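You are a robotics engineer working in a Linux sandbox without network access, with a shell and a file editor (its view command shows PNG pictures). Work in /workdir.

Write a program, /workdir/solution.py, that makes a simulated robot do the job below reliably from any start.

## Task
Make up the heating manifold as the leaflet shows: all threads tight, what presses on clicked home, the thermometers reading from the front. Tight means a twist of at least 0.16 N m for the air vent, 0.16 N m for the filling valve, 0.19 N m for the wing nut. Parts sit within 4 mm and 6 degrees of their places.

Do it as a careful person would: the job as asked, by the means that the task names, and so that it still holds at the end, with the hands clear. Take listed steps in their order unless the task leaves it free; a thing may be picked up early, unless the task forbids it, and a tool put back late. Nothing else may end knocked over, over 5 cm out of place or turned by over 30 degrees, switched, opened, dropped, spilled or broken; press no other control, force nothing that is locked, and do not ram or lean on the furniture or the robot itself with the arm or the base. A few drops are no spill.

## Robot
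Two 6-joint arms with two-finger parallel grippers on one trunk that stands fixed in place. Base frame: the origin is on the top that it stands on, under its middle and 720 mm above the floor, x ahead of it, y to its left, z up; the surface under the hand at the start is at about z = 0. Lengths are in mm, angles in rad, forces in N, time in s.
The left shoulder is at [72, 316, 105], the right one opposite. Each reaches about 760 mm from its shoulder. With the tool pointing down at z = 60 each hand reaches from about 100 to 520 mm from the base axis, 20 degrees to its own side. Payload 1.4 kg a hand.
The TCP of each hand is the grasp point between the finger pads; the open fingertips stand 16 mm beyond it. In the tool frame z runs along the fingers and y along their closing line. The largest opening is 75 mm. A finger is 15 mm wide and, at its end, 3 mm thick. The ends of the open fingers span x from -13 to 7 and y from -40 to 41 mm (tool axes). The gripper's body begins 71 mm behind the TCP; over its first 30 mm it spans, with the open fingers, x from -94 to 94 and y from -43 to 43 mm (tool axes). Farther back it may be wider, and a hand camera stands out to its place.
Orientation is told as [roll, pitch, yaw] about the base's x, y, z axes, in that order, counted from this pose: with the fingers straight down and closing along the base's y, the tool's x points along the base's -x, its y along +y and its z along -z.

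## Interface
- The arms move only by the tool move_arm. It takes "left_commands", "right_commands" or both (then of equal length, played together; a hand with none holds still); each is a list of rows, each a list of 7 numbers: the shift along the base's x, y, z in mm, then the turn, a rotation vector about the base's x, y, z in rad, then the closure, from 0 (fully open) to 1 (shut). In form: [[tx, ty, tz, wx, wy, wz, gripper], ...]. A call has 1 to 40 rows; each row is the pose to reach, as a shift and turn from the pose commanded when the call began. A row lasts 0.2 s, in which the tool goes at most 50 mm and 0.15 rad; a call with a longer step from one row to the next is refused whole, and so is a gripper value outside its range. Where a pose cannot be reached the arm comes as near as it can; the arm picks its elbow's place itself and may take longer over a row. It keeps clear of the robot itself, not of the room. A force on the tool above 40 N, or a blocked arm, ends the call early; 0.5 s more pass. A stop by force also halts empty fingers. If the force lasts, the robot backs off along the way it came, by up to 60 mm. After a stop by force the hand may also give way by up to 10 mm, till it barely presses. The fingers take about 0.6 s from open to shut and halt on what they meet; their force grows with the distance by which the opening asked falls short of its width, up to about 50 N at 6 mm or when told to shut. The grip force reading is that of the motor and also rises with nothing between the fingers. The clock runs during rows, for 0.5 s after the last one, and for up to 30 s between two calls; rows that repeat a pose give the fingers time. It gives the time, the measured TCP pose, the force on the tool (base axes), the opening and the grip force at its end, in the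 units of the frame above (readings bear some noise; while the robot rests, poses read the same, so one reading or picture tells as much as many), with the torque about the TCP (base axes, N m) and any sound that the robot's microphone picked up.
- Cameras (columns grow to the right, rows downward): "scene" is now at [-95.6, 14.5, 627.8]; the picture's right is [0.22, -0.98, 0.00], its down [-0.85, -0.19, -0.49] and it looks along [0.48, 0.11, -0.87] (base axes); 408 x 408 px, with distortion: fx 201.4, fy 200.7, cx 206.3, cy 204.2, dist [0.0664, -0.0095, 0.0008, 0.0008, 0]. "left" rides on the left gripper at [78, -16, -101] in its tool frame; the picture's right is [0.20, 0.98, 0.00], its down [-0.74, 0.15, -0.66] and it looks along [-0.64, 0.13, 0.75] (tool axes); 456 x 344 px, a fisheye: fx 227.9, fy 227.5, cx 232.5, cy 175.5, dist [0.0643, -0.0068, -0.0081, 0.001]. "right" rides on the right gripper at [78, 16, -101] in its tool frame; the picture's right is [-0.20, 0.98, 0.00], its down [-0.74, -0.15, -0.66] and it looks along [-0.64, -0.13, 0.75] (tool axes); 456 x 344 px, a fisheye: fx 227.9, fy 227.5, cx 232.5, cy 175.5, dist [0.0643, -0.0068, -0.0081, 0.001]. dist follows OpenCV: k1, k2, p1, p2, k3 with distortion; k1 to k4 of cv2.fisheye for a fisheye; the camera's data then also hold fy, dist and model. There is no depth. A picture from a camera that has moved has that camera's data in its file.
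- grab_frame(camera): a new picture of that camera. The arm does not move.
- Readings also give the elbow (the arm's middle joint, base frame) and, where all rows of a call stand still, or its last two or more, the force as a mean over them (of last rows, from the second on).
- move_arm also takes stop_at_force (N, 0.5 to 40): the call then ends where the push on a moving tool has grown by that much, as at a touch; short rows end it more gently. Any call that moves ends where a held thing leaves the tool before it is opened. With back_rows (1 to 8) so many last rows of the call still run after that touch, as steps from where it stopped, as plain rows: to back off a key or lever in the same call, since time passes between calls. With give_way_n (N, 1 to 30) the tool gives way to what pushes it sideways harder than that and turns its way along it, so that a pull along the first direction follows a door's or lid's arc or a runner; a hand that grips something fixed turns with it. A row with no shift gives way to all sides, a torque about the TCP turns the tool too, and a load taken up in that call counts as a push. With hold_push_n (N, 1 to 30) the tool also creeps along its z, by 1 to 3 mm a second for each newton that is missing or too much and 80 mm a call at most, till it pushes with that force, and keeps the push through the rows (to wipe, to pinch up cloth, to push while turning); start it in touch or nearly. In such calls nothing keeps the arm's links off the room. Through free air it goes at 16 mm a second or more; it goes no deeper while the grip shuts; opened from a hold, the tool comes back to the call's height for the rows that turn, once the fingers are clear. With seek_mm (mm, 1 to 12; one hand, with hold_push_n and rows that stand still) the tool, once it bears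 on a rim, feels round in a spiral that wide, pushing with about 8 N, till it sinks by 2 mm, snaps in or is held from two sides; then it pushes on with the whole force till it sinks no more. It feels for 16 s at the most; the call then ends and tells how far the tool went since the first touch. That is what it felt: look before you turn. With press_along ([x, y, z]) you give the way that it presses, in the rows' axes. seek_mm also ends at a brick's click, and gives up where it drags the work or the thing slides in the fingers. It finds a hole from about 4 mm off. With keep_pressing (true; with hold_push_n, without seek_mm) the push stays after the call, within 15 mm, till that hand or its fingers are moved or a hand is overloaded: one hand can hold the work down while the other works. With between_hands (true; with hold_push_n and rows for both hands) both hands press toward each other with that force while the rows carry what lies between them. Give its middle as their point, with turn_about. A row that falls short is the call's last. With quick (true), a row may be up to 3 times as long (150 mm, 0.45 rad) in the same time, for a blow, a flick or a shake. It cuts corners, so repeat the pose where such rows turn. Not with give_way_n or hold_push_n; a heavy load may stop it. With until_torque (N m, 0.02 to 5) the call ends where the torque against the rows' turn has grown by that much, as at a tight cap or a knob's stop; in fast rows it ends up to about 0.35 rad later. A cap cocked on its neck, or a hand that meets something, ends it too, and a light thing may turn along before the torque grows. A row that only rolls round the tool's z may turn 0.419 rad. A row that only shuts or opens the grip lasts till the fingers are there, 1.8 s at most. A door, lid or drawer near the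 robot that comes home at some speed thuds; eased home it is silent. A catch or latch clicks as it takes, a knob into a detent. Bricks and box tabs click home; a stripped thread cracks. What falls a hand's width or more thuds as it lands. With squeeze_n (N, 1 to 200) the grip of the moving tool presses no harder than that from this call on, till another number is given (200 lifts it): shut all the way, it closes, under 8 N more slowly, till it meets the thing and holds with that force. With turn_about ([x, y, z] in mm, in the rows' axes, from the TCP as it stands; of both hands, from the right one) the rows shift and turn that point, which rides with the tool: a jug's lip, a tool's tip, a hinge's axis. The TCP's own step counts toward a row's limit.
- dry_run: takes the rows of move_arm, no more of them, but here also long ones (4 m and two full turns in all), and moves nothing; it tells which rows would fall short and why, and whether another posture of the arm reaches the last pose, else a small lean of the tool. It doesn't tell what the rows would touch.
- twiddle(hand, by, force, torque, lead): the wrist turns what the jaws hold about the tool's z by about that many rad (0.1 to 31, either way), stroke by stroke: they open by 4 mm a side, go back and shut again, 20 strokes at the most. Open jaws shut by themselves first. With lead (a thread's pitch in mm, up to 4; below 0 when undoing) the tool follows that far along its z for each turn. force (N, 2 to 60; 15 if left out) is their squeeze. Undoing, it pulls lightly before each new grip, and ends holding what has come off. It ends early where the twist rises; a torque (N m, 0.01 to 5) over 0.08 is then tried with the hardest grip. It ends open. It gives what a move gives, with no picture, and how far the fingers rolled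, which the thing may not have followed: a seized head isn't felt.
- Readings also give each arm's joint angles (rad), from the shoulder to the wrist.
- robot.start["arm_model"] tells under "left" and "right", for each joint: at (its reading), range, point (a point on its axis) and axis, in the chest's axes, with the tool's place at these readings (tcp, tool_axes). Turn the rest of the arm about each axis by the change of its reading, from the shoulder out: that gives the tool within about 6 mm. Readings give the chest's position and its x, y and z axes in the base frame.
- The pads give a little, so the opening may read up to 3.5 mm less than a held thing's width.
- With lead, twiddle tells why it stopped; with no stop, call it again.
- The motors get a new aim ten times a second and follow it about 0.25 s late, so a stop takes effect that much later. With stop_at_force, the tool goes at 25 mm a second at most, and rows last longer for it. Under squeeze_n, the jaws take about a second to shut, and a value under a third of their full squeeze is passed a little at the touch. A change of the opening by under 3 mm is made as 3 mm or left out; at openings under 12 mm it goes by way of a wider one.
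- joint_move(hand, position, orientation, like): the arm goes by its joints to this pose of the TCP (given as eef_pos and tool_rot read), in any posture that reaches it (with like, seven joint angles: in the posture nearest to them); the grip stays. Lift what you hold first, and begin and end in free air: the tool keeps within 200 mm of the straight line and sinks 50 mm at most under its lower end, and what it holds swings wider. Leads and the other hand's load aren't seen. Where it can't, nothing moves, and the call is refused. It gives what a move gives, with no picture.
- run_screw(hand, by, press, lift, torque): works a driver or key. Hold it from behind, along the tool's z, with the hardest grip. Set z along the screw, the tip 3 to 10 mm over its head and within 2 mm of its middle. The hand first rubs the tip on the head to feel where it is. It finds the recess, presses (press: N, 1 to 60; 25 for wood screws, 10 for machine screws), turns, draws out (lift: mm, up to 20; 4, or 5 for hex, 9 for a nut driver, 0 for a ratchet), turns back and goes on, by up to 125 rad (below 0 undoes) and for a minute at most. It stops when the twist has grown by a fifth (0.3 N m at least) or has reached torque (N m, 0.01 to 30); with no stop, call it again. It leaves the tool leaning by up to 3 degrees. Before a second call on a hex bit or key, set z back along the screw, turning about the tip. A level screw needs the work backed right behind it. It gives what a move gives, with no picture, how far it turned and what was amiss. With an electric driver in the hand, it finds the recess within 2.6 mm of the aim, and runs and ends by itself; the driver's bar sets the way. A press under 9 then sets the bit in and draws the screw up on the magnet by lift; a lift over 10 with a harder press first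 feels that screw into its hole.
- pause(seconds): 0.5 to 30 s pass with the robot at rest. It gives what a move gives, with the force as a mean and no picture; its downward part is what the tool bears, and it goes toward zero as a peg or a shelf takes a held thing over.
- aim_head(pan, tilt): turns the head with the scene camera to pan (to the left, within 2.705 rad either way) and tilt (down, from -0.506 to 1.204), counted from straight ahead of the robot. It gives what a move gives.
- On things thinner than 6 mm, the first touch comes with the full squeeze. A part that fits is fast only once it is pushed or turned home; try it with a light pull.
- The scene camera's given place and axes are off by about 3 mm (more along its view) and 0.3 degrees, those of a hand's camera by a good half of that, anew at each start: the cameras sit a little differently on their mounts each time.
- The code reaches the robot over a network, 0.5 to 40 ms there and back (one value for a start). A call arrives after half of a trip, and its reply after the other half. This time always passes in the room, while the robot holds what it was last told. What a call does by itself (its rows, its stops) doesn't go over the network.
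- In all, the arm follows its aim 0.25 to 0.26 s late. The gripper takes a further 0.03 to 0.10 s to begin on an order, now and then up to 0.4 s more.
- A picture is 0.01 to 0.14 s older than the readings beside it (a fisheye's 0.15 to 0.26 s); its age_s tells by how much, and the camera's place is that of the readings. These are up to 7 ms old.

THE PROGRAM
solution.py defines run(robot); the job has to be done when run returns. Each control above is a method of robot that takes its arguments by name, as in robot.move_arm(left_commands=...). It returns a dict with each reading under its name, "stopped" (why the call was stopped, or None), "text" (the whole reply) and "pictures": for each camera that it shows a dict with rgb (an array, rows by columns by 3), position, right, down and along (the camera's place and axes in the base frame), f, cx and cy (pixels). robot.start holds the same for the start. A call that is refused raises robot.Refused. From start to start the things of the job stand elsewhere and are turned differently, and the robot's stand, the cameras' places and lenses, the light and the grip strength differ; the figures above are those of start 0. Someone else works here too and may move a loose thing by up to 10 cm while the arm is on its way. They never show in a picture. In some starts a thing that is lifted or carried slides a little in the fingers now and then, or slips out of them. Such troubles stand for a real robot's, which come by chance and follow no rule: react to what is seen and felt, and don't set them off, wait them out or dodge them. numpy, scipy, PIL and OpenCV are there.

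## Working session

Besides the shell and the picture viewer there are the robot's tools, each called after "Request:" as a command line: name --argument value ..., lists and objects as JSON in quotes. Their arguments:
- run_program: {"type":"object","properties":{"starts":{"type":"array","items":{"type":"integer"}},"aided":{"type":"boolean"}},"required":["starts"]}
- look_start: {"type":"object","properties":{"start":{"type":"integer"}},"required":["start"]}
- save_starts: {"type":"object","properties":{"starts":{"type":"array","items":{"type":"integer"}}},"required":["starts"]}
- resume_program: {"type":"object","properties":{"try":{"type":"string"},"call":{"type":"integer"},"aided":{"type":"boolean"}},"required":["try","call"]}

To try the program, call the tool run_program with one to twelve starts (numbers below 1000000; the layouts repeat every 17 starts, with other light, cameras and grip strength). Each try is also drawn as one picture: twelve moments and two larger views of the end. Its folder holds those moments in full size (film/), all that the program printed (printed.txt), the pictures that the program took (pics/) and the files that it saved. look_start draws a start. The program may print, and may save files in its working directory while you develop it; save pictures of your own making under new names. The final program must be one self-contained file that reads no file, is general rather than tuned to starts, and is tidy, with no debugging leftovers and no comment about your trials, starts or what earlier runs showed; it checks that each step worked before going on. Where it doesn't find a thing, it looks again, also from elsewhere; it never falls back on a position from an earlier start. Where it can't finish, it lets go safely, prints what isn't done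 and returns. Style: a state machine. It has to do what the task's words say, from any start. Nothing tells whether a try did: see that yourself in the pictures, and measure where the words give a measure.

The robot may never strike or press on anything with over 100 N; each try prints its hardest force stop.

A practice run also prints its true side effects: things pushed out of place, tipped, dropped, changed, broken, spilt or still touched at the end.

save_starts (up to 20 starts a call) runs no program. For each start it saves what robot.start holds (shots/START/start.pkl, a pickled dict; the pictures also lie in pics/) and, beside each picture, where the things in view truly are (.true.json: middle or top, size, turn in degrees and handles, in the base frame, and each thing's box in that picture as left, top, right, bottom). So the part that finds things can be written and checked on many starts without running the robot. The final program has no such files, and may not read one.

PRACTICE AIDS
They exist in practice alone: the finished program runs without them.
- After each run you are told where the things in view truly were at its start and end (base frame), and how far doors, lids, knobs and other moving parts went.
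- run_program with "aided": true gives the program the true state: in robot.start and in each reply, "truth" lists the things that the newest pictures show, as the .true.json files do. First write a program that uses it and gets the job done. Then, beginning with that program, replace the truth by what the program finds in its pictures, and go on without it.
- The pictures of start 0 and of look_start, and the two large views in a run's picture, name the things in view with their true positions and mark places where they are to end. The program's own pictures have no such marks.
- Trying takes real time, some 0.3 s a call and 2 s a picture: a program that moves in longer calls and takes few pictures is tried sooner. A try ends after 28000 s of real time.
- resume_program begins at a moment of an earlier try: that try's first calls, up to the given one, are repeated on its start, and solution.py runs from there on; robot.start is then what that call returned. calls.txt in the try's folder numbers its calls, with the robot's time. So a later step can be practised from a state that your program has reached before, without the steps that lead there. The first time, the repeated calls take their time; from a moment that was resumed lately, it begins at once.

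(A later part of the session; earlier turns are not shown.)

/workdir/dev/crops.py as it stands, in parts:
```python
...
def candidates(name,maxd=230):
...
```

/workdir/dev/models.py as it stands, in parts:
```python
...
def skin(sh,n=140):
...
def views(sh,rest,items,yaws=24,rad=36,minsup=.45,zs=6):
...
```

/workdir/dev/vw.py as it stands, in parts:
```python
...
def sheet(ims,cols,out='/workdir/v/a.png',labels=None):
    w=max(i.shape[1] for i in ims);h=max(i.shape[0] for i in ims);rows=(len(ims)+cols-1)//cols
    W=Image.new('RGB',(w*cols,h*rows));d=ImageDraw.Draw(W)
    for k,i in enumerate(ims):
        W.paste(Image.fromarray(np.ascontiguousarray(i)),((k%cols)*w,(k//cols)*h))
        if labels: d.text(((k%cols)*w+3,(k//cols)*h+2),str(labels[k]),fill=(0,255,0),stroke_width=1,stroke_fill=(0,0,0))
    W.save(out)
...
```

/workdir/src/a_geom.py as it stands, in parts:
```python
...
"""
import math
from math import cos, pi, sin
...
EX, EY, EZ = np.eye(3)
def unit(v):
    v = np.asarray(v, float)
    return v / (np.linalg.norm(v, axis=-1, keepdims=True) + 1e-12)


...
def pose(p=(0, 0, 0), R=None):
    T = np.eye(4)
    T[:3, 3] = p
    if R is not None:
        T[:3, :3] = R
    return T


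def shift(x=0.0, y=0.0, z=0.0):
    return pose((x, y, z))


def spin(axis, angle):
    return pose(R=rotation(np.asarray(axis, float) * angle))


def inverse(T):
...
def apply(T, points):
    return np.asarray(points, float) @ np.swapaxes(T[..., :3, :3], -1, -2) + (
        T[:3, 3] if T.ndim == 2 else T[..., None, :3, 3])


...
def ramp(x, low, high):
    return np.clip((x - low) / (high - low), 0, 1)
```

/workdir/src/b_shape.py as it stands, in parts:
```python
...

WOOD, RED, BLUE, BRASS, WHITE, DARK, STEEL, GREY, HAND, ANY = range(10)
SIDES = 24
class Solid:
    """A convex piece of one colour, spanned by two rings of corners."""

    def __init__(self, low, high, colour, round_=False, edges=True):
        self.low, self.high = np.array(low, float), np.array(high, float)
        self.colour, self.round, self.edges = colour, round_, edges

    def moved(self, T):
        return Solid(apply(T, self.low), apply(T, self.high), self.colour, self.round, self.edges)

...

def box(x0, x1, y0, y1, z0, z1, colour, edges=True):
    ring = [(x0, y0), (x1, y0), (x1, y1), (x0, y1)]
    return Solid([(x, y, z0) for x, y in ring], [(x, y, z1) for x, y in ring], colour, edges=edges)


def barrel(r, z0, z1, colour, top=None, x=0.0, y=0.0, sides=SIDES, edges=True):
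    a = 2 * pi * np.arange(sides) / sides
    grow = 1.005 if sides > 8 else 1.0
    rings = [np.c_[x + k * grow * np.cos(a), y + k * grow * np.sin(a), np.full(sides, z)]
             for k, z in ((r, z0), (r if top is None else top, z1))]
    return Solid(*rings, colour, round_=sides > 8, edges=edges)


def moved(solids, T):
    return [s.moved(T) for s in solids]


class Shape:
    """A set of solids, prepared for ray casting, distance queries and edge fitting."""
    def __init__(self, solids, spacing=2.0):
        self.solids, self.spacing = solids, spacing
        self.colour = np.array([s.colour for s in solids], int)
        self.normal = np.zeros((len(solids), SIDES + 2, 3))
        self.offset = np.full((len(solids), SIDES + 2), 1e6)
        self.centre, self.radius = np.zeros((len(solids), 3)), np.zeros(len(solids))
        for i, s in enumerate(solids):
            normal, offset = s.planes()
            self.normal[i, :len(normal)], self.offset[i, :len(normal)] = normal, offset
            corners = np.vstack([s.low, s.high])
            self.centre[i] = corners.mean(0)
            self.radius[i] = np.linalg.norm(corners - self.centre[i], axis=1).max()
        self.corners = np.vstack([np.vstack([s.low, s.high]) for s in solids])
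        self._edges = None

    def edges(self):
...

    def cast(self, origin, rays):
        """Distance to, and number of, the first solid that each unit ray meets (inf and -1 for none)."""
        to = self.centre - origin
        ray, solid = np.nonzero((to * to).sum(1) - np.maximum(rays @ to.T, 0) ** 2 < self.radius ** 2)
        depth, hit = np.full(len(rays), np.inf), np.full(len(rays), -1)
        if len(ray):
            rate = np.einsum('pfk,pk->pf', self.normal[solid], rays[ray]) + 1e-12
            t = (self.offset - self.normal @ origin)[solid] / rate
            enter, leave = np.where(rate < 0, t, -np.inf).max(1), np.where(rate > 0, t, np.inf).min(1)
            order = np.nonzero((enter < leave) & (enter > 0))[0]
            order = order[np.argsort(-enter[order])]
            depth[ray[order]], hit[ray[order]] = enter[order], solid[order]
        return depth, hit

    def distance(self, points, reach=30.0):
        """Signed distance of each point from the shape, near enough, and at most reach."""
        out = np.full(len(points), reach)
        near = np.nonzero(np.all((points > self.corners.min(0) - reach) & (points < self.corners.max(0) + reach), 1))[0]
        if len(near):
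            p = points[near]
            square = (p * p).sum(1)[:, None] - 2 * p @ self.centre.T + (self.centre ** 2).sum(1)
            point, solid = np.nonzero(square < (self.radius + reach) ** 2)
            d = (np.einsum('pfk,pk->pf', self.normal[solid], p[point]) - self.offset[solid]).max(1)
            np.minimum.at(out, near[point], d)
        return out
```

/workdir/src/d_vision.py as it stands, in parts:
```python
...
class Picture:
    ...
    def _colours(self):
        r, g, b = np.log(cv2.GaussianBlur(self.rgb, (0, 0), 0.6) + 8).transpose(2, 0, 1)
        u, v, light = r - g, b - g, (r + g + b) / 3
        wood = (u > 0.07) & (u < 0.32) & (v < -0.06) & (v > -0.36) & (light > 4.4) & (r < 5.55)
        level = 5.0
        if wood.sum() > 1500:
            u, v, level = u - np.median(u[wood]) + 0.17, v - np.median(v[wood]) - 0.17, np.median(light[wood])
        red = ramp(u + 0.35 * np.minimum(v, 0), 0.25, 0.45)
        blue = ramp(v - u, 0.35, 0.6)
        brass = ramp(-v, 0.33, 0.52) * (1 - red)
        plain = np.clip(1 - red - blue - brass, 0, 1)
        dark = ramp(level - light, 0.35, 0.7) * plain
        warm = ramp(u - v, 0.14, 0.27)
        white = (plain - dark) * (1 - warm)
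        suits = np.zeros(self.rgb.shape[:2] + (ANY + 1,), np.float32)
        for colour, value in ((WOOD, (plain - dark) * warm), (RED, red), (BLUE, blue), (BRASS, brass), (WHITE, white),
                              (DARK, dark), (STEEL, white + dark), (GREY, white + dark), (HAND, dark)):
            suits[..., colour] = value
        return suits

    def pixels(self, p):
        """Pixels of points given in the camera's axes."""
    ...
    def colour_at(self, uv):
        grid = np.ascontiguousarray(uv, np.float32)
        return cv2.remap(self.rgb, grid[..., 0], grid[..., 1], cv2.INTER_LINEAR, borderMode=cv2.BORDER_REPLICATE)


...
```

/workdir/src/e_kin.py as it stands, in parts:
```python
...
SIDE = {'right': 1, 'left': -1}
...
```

```bash
cd /workdir; python - <<'E'
s=open('src/b_shape.py').read()
s=s.replace('''def moved(solids, T):''','''def prism(corners, axis, start, end, colour):
    """The polygon with these corners, drawn out along one of the three axes."""
    return Solid(*[np.insert(np.array(corners, float), axis, at, 1) for at in (start, end)], colour)


def chamfered(a, b, c):
    return np.array([(a, b - c), (a - c, b), (c - a, b), (-a, b - c), (-a, c - b), (c - a, -b), (a - c, -b), (a, c - b)])


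def moved(solids, T):''')
s=s.replace('''    def cast(self, origin, rays):''','''    def skin(self, count):
        """Points spread evenly over the surface, with their normals, colours and the area of each."""
        faces = []
        for s, normal in zip(self.solids, self.normal):
            k, low, high = np.arange(len(s.low)), s.low, s.high
            low2, high2 = np.roll(low, -1, 0), np.roll(high, -1, 0)
            triangles = ((low, low2, high), (high, high2, low2),
                         (low, low2, 0 * low + low.mean(0)), (high, high2, 0 * high + high.mean(0)))
            faces.append((np.concatenate([np.stack(t, 1) for t in triangles]),
                          normal[np.r_[k, k, 0 * k + len(k), 0 * k + len(k) + 1]], np.full(4 * len(k), s.colour)))
        corner, normal, colour = (np.concatenate(column) for column in zip(*faces))
        area = np.linalg.norm(np.cross(corner[:, 1] - corner[:, 0], corner[:, 2] - corner[:, 0]), axis=1) / 2
        face = np.searchsorted(np.cumsum(area), (np.arange(count) + 0.5) / count * area.sum())
        point = np.einsum('nk,nkj->nj', np.random.default_rng(0).dirichlet(np.ones(3), count), corner[face])
        outer = self.distance(point + 0.5 * normal[face]) > 0.2
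        return point[outer], normal[face[outer]], colour[face[outer]], area.sum() / count

    def cast(self, origin, rays):''')
s=s.replace("self.colour, self.round, self.edges = colour, round_, edges","self.colour, self.edges = colour, edges and colour != ANY").replace("colour, round_=False, edges=True","colour, edges=True").replace("self.colour, self.round, self.edges)","self.colour, self.edges)").replace("colour, round_=sides > 8, edges=edges)","colour, edges)")
s=s.replace("        self._edges = None\n","        self.low, self.high = self.corners.min(0), self.corners.max(0)\n        self._edges = None\n").replace("(points > self.corners.min(0) - reach) & (points < self.corners.max(0) + reach)","(points > self.low - reach) & (points < self.high + reach)")
s=s.replace("WOOD, RED, BLUE, BRASS, WHITE, DARK, STEEL, GREY, HAND, ANY = range(10)","WOOD, RED, BLUE, BRASS, WHITE, DARK, STEEL, GREY, HAND, HOLE, ANY = range(11)")
open('src/b_shape.py','w').write(s)
s=open('src/d_vision.py').read()
old=s[s.index("        dark = ramp(level"):s.index("        return suits")]
new='''        warm, dim = ramp(u - v, 0.14, 0.27), ramp(level - light, 0.35, 0.7)
        neutral = plain * (1 - warm)
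        suits = np.zeros(self.rgb.shape[:2] + (ANY + 1,), np.float32)
        for colour, value in ((WOOD, plain * warm), (RED, red), (BLUE, blue), (BRASS, brass), (STEEL, neutral),
                              (GREY, neutral), (WHITE, neutral * (1 - 0.6 * dim)), (HAND, plain * dim), (HOLE, 0.7),
                              (DARK, neutral * ramp(level - light, 0.1, 0.45))):
            suits[..., colour] = value
'''
s=s.replace(old,new)
open('src/d_vision.py','w').write(s)
E
cat > src/c_parts.py <<'E'


# ------------------------------------------------------------------------------ the parts and the hand
# A part's frame has its origin in the middle of its underside and z up, as it sits in the finished manifold.
# The manifold's frame lies on the table between the two bars, with x away from the robot.

PLATE_TOP, RAIL_TOP, STUD_TOP = 5.7, 22.8, 82.6
BAR_X, STUD_Y, END_Y, UNIT_X = 55.0, 120.0, 160.0, 114.5
CIRCUITS = (75.0, 25.0, -25.0, -75.0)
BAR_BOTTOM, BAR_TOP, BLOCK_TOP = 3.0, 39.0, 42.0
CLAMP_UNDER, CLAMP_TOP = 13.0, 17.0


def plate_solids():
    top = PLATE_TOP
    solids = [box(-90, 145, -150, 150, 0, top, GREY), box(30, 80, -100, 100, top, top + 0.1, RED),
              box(-80, -30, -100, 100, top, top + 0.1, BLUE)]
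    for y in (-STUD_Y, STUD_Y):
        solids += [box(-84, 84, y - 10, y + 10, top, RAIL_TOP, DARK), barrel(4, RAIL_TOP, STUD_TOP, STEEL, y=y)]
        solids += [box(x - 3.5, x + 3.5, y - 10, y + 10, RAIL_TOP, 38.9, DARK) for x in (-78.2, -31.8, 31.8, 78.2)]
    for s in (-1, 1):
        solids += [box(UNIT_X + 24.3 * s - 1.3, UNIT_X + 24.3 * s + 1.3, -58.8, 58.8, top, 12, DARK),
                   box(UNIT_X - 23, UNIT_X + 23, 57.5 * s - 1.3, 57.5 * s + 1.3, top, 12, DARK)]
    return solids


def bar_solids(colour, spigot):
    solids = [prism(chamfered(18, 18, 5) + (0, 21), 1, -133, 133, STEEL)]
    for s in (-1, 1):
        solids += [prism(chamfered(21, 21, 4.8) + (0, 21), 1, 133 * s, 181.7 * s, colour),
                   barrel(5.1, BLOCK_TOP, 51.7, BRASS, y=END_Y * s)]
    for y in CIRCUITS:
        solids += [barrel(spigot, BAR_TOP, 47.3, BRASS, y=y)]
        solids += moved([barrel(12.3, 18, 26, BRASS, sides=6), barrel(10.2, 26, 37.4, BRASS)],
                        shift(0, y, 21) @ spin(EY, -pi / 2))
    return solids + moved([barrel(14, 181.7, 200, BRASS, sides=6)], shift(z=21) @ spin(EX, -pi / 2))


def unit_solids():
    wall, top = (np.insert(chamfered(22 - e, 55 - e, 2), 2, z, 1) for e, z in ((0, 31.6), (1.1, 32.7)))
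    return [prism(wall[:, :2], 2, 0, 31.6, WHITE), Solid(wall, top, WHITE), box(-8, 8, -40, 40, 32.7, 33, DARK)]


def clamp_solids():
    return [box(-78, 78, -10, 10, CLAMP_TOP - 0.4, CLAMP_TOP, DARK), barrel(5, CLAMP_TOP, CLAMP_TOP + 0.05, HOLE),
            box(-77.9, 77.9, -9.9, 9.9, CLAMP_UNDER, CLAMP_TOP - 0.4, ANY)] + [
            box(x - 1, x + 1, -9.9, 9.9, 0, CLAMP_UNDER, ANY) for x in (-76.9, 76.9)]


def nut_solids():
    wing = np.array([(7, 1.3), (15.9, 4.7), (21.9, 14), (21.4, 20), (19.5, 22), (14.2, 21.6), (7, 10.2)])
    return [barrel(8.5, 0, 10.6, STEEL)] + [prism(wing * (s, 1), 0, -0.5, 0.5, STEEL) for s in (-1, 1)]


def turned(colour, *profile):
    """A round body whose outline runs through these pairs of radius and height."""
    return [barrel(r0, z0, z1, colour, top=r1) for (r0, z0), (r1, z1) in zip(profile, profile[1:])]


def thermometer_solids(colour):
    return ([barrel(10, 0, 10.8, ANY)] + turned(colour, (20, 10.8), (20, 24.4), (18.5, 25.9))
            + [barrel(17.3, 25.9, 26.1, WHITE)])


METER = turned(RED, (13.9, 0), (13.9, 16.4), (12, 18.3)) + [barrel(7.8, 18.3, 54, ANY), barrel(8.4, 54, 56.2, RED)]
ACTUATOR = ([barrel(17.8, 0, 9.7, GREY)] + turned(WHITE, (17.2, 9.7), (20, 12.4), (20, 42.8), (16.7, 46.1))
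            + [barrel(10.5, 46.1, 49, BLUE)])
VALVE = [barrel(13.7, 0, 21.4, BRASS, sides=6), barrel(14.9, 23.6, 42.2, BLUE)]
VENT = ([barrel(13, 0, 12.4, BRASS, sides=6)] + turned(BRASS, (13.3, 12.4), (16.5, 15.6), (16.5, 47.1), (14.8, 48.8))
        + [barrel(4.7, 48.8, 57, DARK)])
LEAFLET = Shape(moved([box(0, 303, -211, 211, -3, 0, WHITE)], spin(EY, -pi / 3)), 6)


def grasp(point, azimuth, tilt, depth):
    """The tool pose that has this point of a part between the pads, depth behind the fingertips."""
    return shift(*point) @ spin(EZ, azimuth) @ pose(R=TOOL_DOWN) @ spin(EY, tilt) @ shift(depth / 4 - 2, 0, depth - FINGERTIP)


class Kind:
    """One sort of part: its shape, how it can lie, where it can be held, and how it is joined.

    keys are points with a telling colour. holds are (point, azimuth of the closing line, width, depth); the azimuth
    is None where the part is round. turns is the number of ways round that it can sit. lean is the tilt of its
    axis when it lies on its side.
    """

    def __init__(self, name, count, solids, keys, holds, joint, turns, entry, lean=None):
        self.name, self.count, self.keys, self.joint, self.entry = name, count, keys, joint, entry
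        self.shape = Shape(solids, 1.5 if lean else 2.5)
        self.size = self.shape.high - self.shape.low
        self.middle = np.array([0, 0, self.size[2] / 2])
        self.skin = self.shape.skin(260)
        self.round = turns > 2
        self.turns = np.array([spin(EZ, 2 * pi * k / turns) for k in range(turns)])
        self.rests = [np.eye(4)]
        if lean:
            lying = spin(EY, lean) @ shift(z=-self.middle[2])
            self.rests.append(shift(z=-apply(lying, self.shape.corners)[:, 2].min()) @ lying)
        steps = 18 if lean else 8
        rows = [(grasp(point, a, tilt, depth), width, tilt)
                for point, azimuth, width, depth in holds for tilt in np.arange(-steps, steps + 1) * pi / 24
                for a in (np.arange(24) * pi / 12 if azimuth is None else (azimuth, azimuth + pi))]
        self.grasps, self.widths, self.tilts = (np.array(column) for column in zip(*rows))
        ends = np.vstack([self.shape.corners[::3], self.skin[0]])
        chosen = [0]
        gap = np.full(len(ends), np.inf)
        while len(chosen) < 150 and gap.max() > 7:
            gap = np.minimum(gap, np.linalg.norm(ends - ends[chosen[-1]], axis=1))
            chosen.append(int(np.argmax(gap)))
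        self.hull = ends[chosen]


FINGERTIP = 14.2
FINGER = ((FINGERTIP, -3.2, 7.1, -0.3, 2.7), (7.5, -11.8, 6.7, 0.0, 4.0), (-11.1, -28.6, 6.7, 0.9, 6.3),
          (-44.2, -56.1, 7.2, 2.4, 17.8), (-68.0, -85.0, 10.0, 3.0, 23.0))
TOOL_DOWN = np.diag([-1.0, 1.0, -1.0])
CAMERA = np.array([86.0, 17.0, -110.0])


def finger_rings(opening, s):
    """Cross-sections of a finger; FINGER lists height, back, front, inner face and thickness of each."""
    return np.array([[(back, s * (opening / 2 + inner + t * thick), z), (front, s * (opening / 2 + inner + u * thick), z)][k]
                     for z, back, front, inner, thick in FINGER
                     for k, t, u in ((0, 0, 0), (1, 0, 0), (1, 0, 1), (0, 0.8, 0))]).reshape(-1, 4, 3)


@functools.lru_cache(None)
def hand_shape(opening):
    solids = [box(-94, 16, -46, 46, -95, -68, HAND, edges=False), barrel(30, -170, -95, HAND, x=-44, edges=False)]
    for s in (-1, 1):
        rings = finger_rings(opening, s)
        solids += [Solid(rings[k], rings[k + 1], HAND, edges=k < 3) for k in range(len(rings) - 1)]
    return Shape(solids)


@functools.lru_cache(None)
def hand_balls(hand, opening):
    """Balls (x, y, z, radius in the tool's frame) that stand for the hand in tests of clearance."""
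    balls = []
    for s in (-1, 1):
        rings = finger_rings(opening, s)
        for level in (0, 1, 1.4, 1.8, 2.2, 2.6, 3, 3.5, 4):
            k = min(int(level), 3)
            a, b, c, d = rings[k] + (level - k) * (rings[k + 1] - rings[k])
            across = np.linspace(0, 1, 2 if level < 1 else 3 if level < 2 else 4)[:, None]
            balls += [(*p, 0) for p in np.vstack([a + across * (b - a), d + across * (c - d)])]
    balls += [(x, y, -81, 12) for x in (-82, -42, -2) for y in (-32, 0, 32)]
    balls += [(-44, 0, z, 32) for z in (-115, -150)]
    lens = CAMERA * (1, SIDE[hand], 1)
    balls += [(*lens, 19)] + [(*(lens + t * ((-14, 0, -125) - lens)), 9) for t in (0.35, 0.65)]
    return np.array(balls)


def bar_kind(name, colour, spigot):
    return Kind(name, 1, bar_solids(colour, spigot), [((0, y, 21), colour) for y in (-157, 157)],
                [((0, 0, 21), pi / 2, 36, 8)], 'lay', 1, 19)


def thermometer_kind(name, colour):
    return Kind(name, 1, thermometer_solids(colour), [((0, 0, 26), WHITE)], [((0, 0, 19), None, 40, 8)], 'press', 1, 10)


KINDS = {kind.name: kind for kind in (
    bar_kind('red bar', RED, 7.5), bar_kind('blue bar', BLUE, 11.7),
    Kind('control unit', 1, unit_solids(), [((0, 0, 33), DARK)], [((0, 0, 22), pi / 2, 44, 10)], 'press', 2, 7),
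    Kind('clamp', 2, clamp_solids(), [((0, 0, 17), DARK)], [((0, 0, 15), 0, 20, 8)], 'lay', 2, 24),
    Kind('actuator', 4, ACTUATOR, [((0, 0, 27), WHITE)], [((0, 0, 28), None, 40, 9)], 'press', 24, 9, 1.58),
    thermometer_kind('red thermometer', RED), thermometer_kind('blue thermometer', BLUE),
    Kind('air vent', 1, VENT, [((0, 0, 30), BRASS)], [((0, 0, 31), None, 33, 9)], 'screw', 24, 10, 1.58),
    Kind('filling valve', 1, VALVE, [((0, 0, 33), BLUE)], [((0, 0, 32), None, 30, 8)], 'screw', 24, 10, pi / 2),
    Kind('flow meter', 4, METER, [((0, 0, 9), RED)], [((0, 0, 11), None, 28, 7)], 'press', 24, 9, 1.71),
    Kind('wing nut', 2, nut_solids(), [((0, 0, 5), STEEL)], [((0, 0, 16), 0, 44, 6), ((0, 0, 7), pi / 2, 17, 5)],
         'screw', 24, 20, pi / 2))}
E
sed -i '/^TOOL_DOWN/d; /^SIDE = /d' src/e_kin.py
sed -i "s/^FINGERTIP = 14.2/SIDE = {'right': 1, 'left': -1}\nFINGERTIP = 14.2/" src/c_parts.py
sed -i 's/^import math$/import functools\nimport itertools\nimport math/' src/a_geom.py
cd dev; python - <<'E'
import time;t=time.time()
from tk import *
print(time.time()-t)
for k in KINDS.values(): print(k.name,k.size,len(k.grasps),len(k.hull),len(k.skin[0]),k.rests[-1][:3,3])
print(len(hand_balls('right',75)))
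E
python t3.py 2>&1 | grep -A1 " 3 rms" | cut -c1-200
```

```text
0.7592263221740723
red bar [ 58.4 381.7  51.7] 34 150 205 [0. 0. 0.]
blue bar [ 58.4 381.7  51.7] 34 150 200 [0. 0. 0.]
control unit [ 44. 110.  33.] 34 109 161 [0. 0. 0.]
clamp [156.    20.    17.05] 34 53 150 [0. 0. 0.]
actuator [40.2 40.2 49. ] 888 66 133 [-24.499   0.     20.493]
red thermometer [40.2 40.2 26.1] 408 44 154 [0. 0. 0.]
blue thermometer [40.2 40.2 26.1] 408 44 154 [0. 0. 0.]
air vent [33.165 33.165 57.   ] 888 57 152 [-28.499   0.     17.015]
filling valve [29.949 29.949 42.2  ] 888 55 260 [-21.1     0.     14.974]
flow meter [27.939 27.939 56.2  ] 888 44 181 [-27.828   0.     16.158]
wing nut [17.085 43.8   22.   ] 148 20 251 [-11.      0.      8.542]
138
0 right 3 rms [0.51 0.74 1.11 0.75 0.48 0.72] off [-0.001  0.001 -0.011  0.015  0.011 -0.012] mnt [ 1.5  2.8 -0.7] W [-2.8 -5.3 -0.2]
      flex [-0.     0.001  0.004 -0.001 -0.008  0.   ] play [-0.     0.001 -0.011  0.006 -0.    -0.   ] dir [-0.004 -0.002 -0.002 -0.001 -0.002 -0.002]
--
0 left 3 rms [0.45 0.58 0.66 0.49 0.33 0.38] off [-0.003 -0.003  0.001  0.034  0.005  0.027] mnt [ 1.5 -0.2 -0.7] W [-9.6 -5.4 -0.4]
      flex [-0.     0.001  0.002  0.002  0.002 -0.   ] play [ 0.    -0.003  0.001  0.003 -0.001 -0.   ] dir [-0.004 -0.002 -0.    -0.002 -0.002 -0.001]
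--
2 right 3 rms [0.31 0.38 0.61 0.48 0.27 0.28] off [ 0.007 -0.004 -0.001  0.022  0.033 -0.026] mnt [ 1.1 -0.9 -5.3] W [-6.8 -1.3  0.9]
      flex [ 0.     0.001  0.     0.003  0.001 -0.005] play [-0.    -0.004 -0.001  0.003 -0.     0.001] dir [-0.003 -0.002 -0.001 -0.    -0.002 -0.001]
--
2 left 3 rms [1.13 0.58 0.64 0.53 0.51 0.39] off [-0.001 -0.002 -0.007  0.063  0.015  0.032] mnt [-2.3  1.4  0.4] W [-16.5   1.6   1. ]
      flex [-0.     0.001  0.003  0.002  0.009  0.016] play [-0.    -0.002 -0.007  0.004  0.002 -0.001] dir [-0.004 -0.002 -0.    -0.    -0.    -0.001]
--
3 right 3 rms [0.5  0.62 0.77 0.61 0.44 0.36] off [ 0.016  0.001 -0.022 -0.039  0.051 -0.063] mnt [ 1.4  1.1 -1.3] W [ 4.8 -7.3 -1.5]
      flex [ 0.     0.001  0.006  0.    -0.006 -0.012] play [ 0.     0.001 -0.022  0.002  0.001 -0.   ] dir [-0.004 -0.001  0.    -0.001 -0.002  0.   ]
--
3 left 3 rms [0.44 0.47 0.92 0.71 0.34 0.5 ] off [-0.006 -0.    -0.014  0.057 -0.012  0.024] mnt [-1.8  0.8  0.9] W [-19.3  -6.8   1.5]
      flex [ 0.     0.001  0.005 -0.001  0.013  0.026] play [-0.    -0.    -0.014  0.002 -0.002 -0.003] dir [-0.003 -0.002 -0.001 -0.002 -0.001 -0.001]
```

```bash
cd /workdir/dev; cat > t16.py <<'E'
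from models import *
ims=[];lab=[]
def dial(pic,T,yaw,s=5):
    W=pic.pose@T;c=apply(W,[0,0,26]);R=spin(EZ,np.radians(yaw+90))[:3,:3]
    X,Y=np.meshgrid(np.arange(22,-22,-1/s),np.arange(22,-22,-1/s),indexing='ij')
    n=W[:3,2];x=unit(R[:,0]-n*(n@R[:,0]));y=np.cross(n,x)
    return pic.colour_at(pic.pixels(apply(inverse(pic.pose),c+X[...,None]*x+Y[...,None]*y))).astype(np.uint8)
C=candidates('red thermometer',260)
for _,r,s,i,t,uv in C[:1]+C[1:9:2]+C[9:10]:
    V=views(KINDS['red thermometer'].shape,np.eye(4),[(r,s,i,t['centre'])],yaws=1)
    if V: ims.append(dial(V[0]['pic'],V[0]['T'],t['yaw']));lab.append(f"{r}/{s}/{i} {t['yaw']}")
for r,s,i in [('007',0,24),('007',0,37),('007',0,40),('007',0,38),('007',0,36),('007',0,41)]:
    V=views(KINDS['blue thermometer'].shape,np.eye(4),[(r,s,i,[438,350])],yaws=1)
    if V: ims.append(dial(V[0]['pic'],V[0]['T'],-89));lab.append(f"{r}/{s}/{i}")
sheet(ims,6,labels=lab)
E
python t16.py >/dev/null
```

```text
(no output)
```

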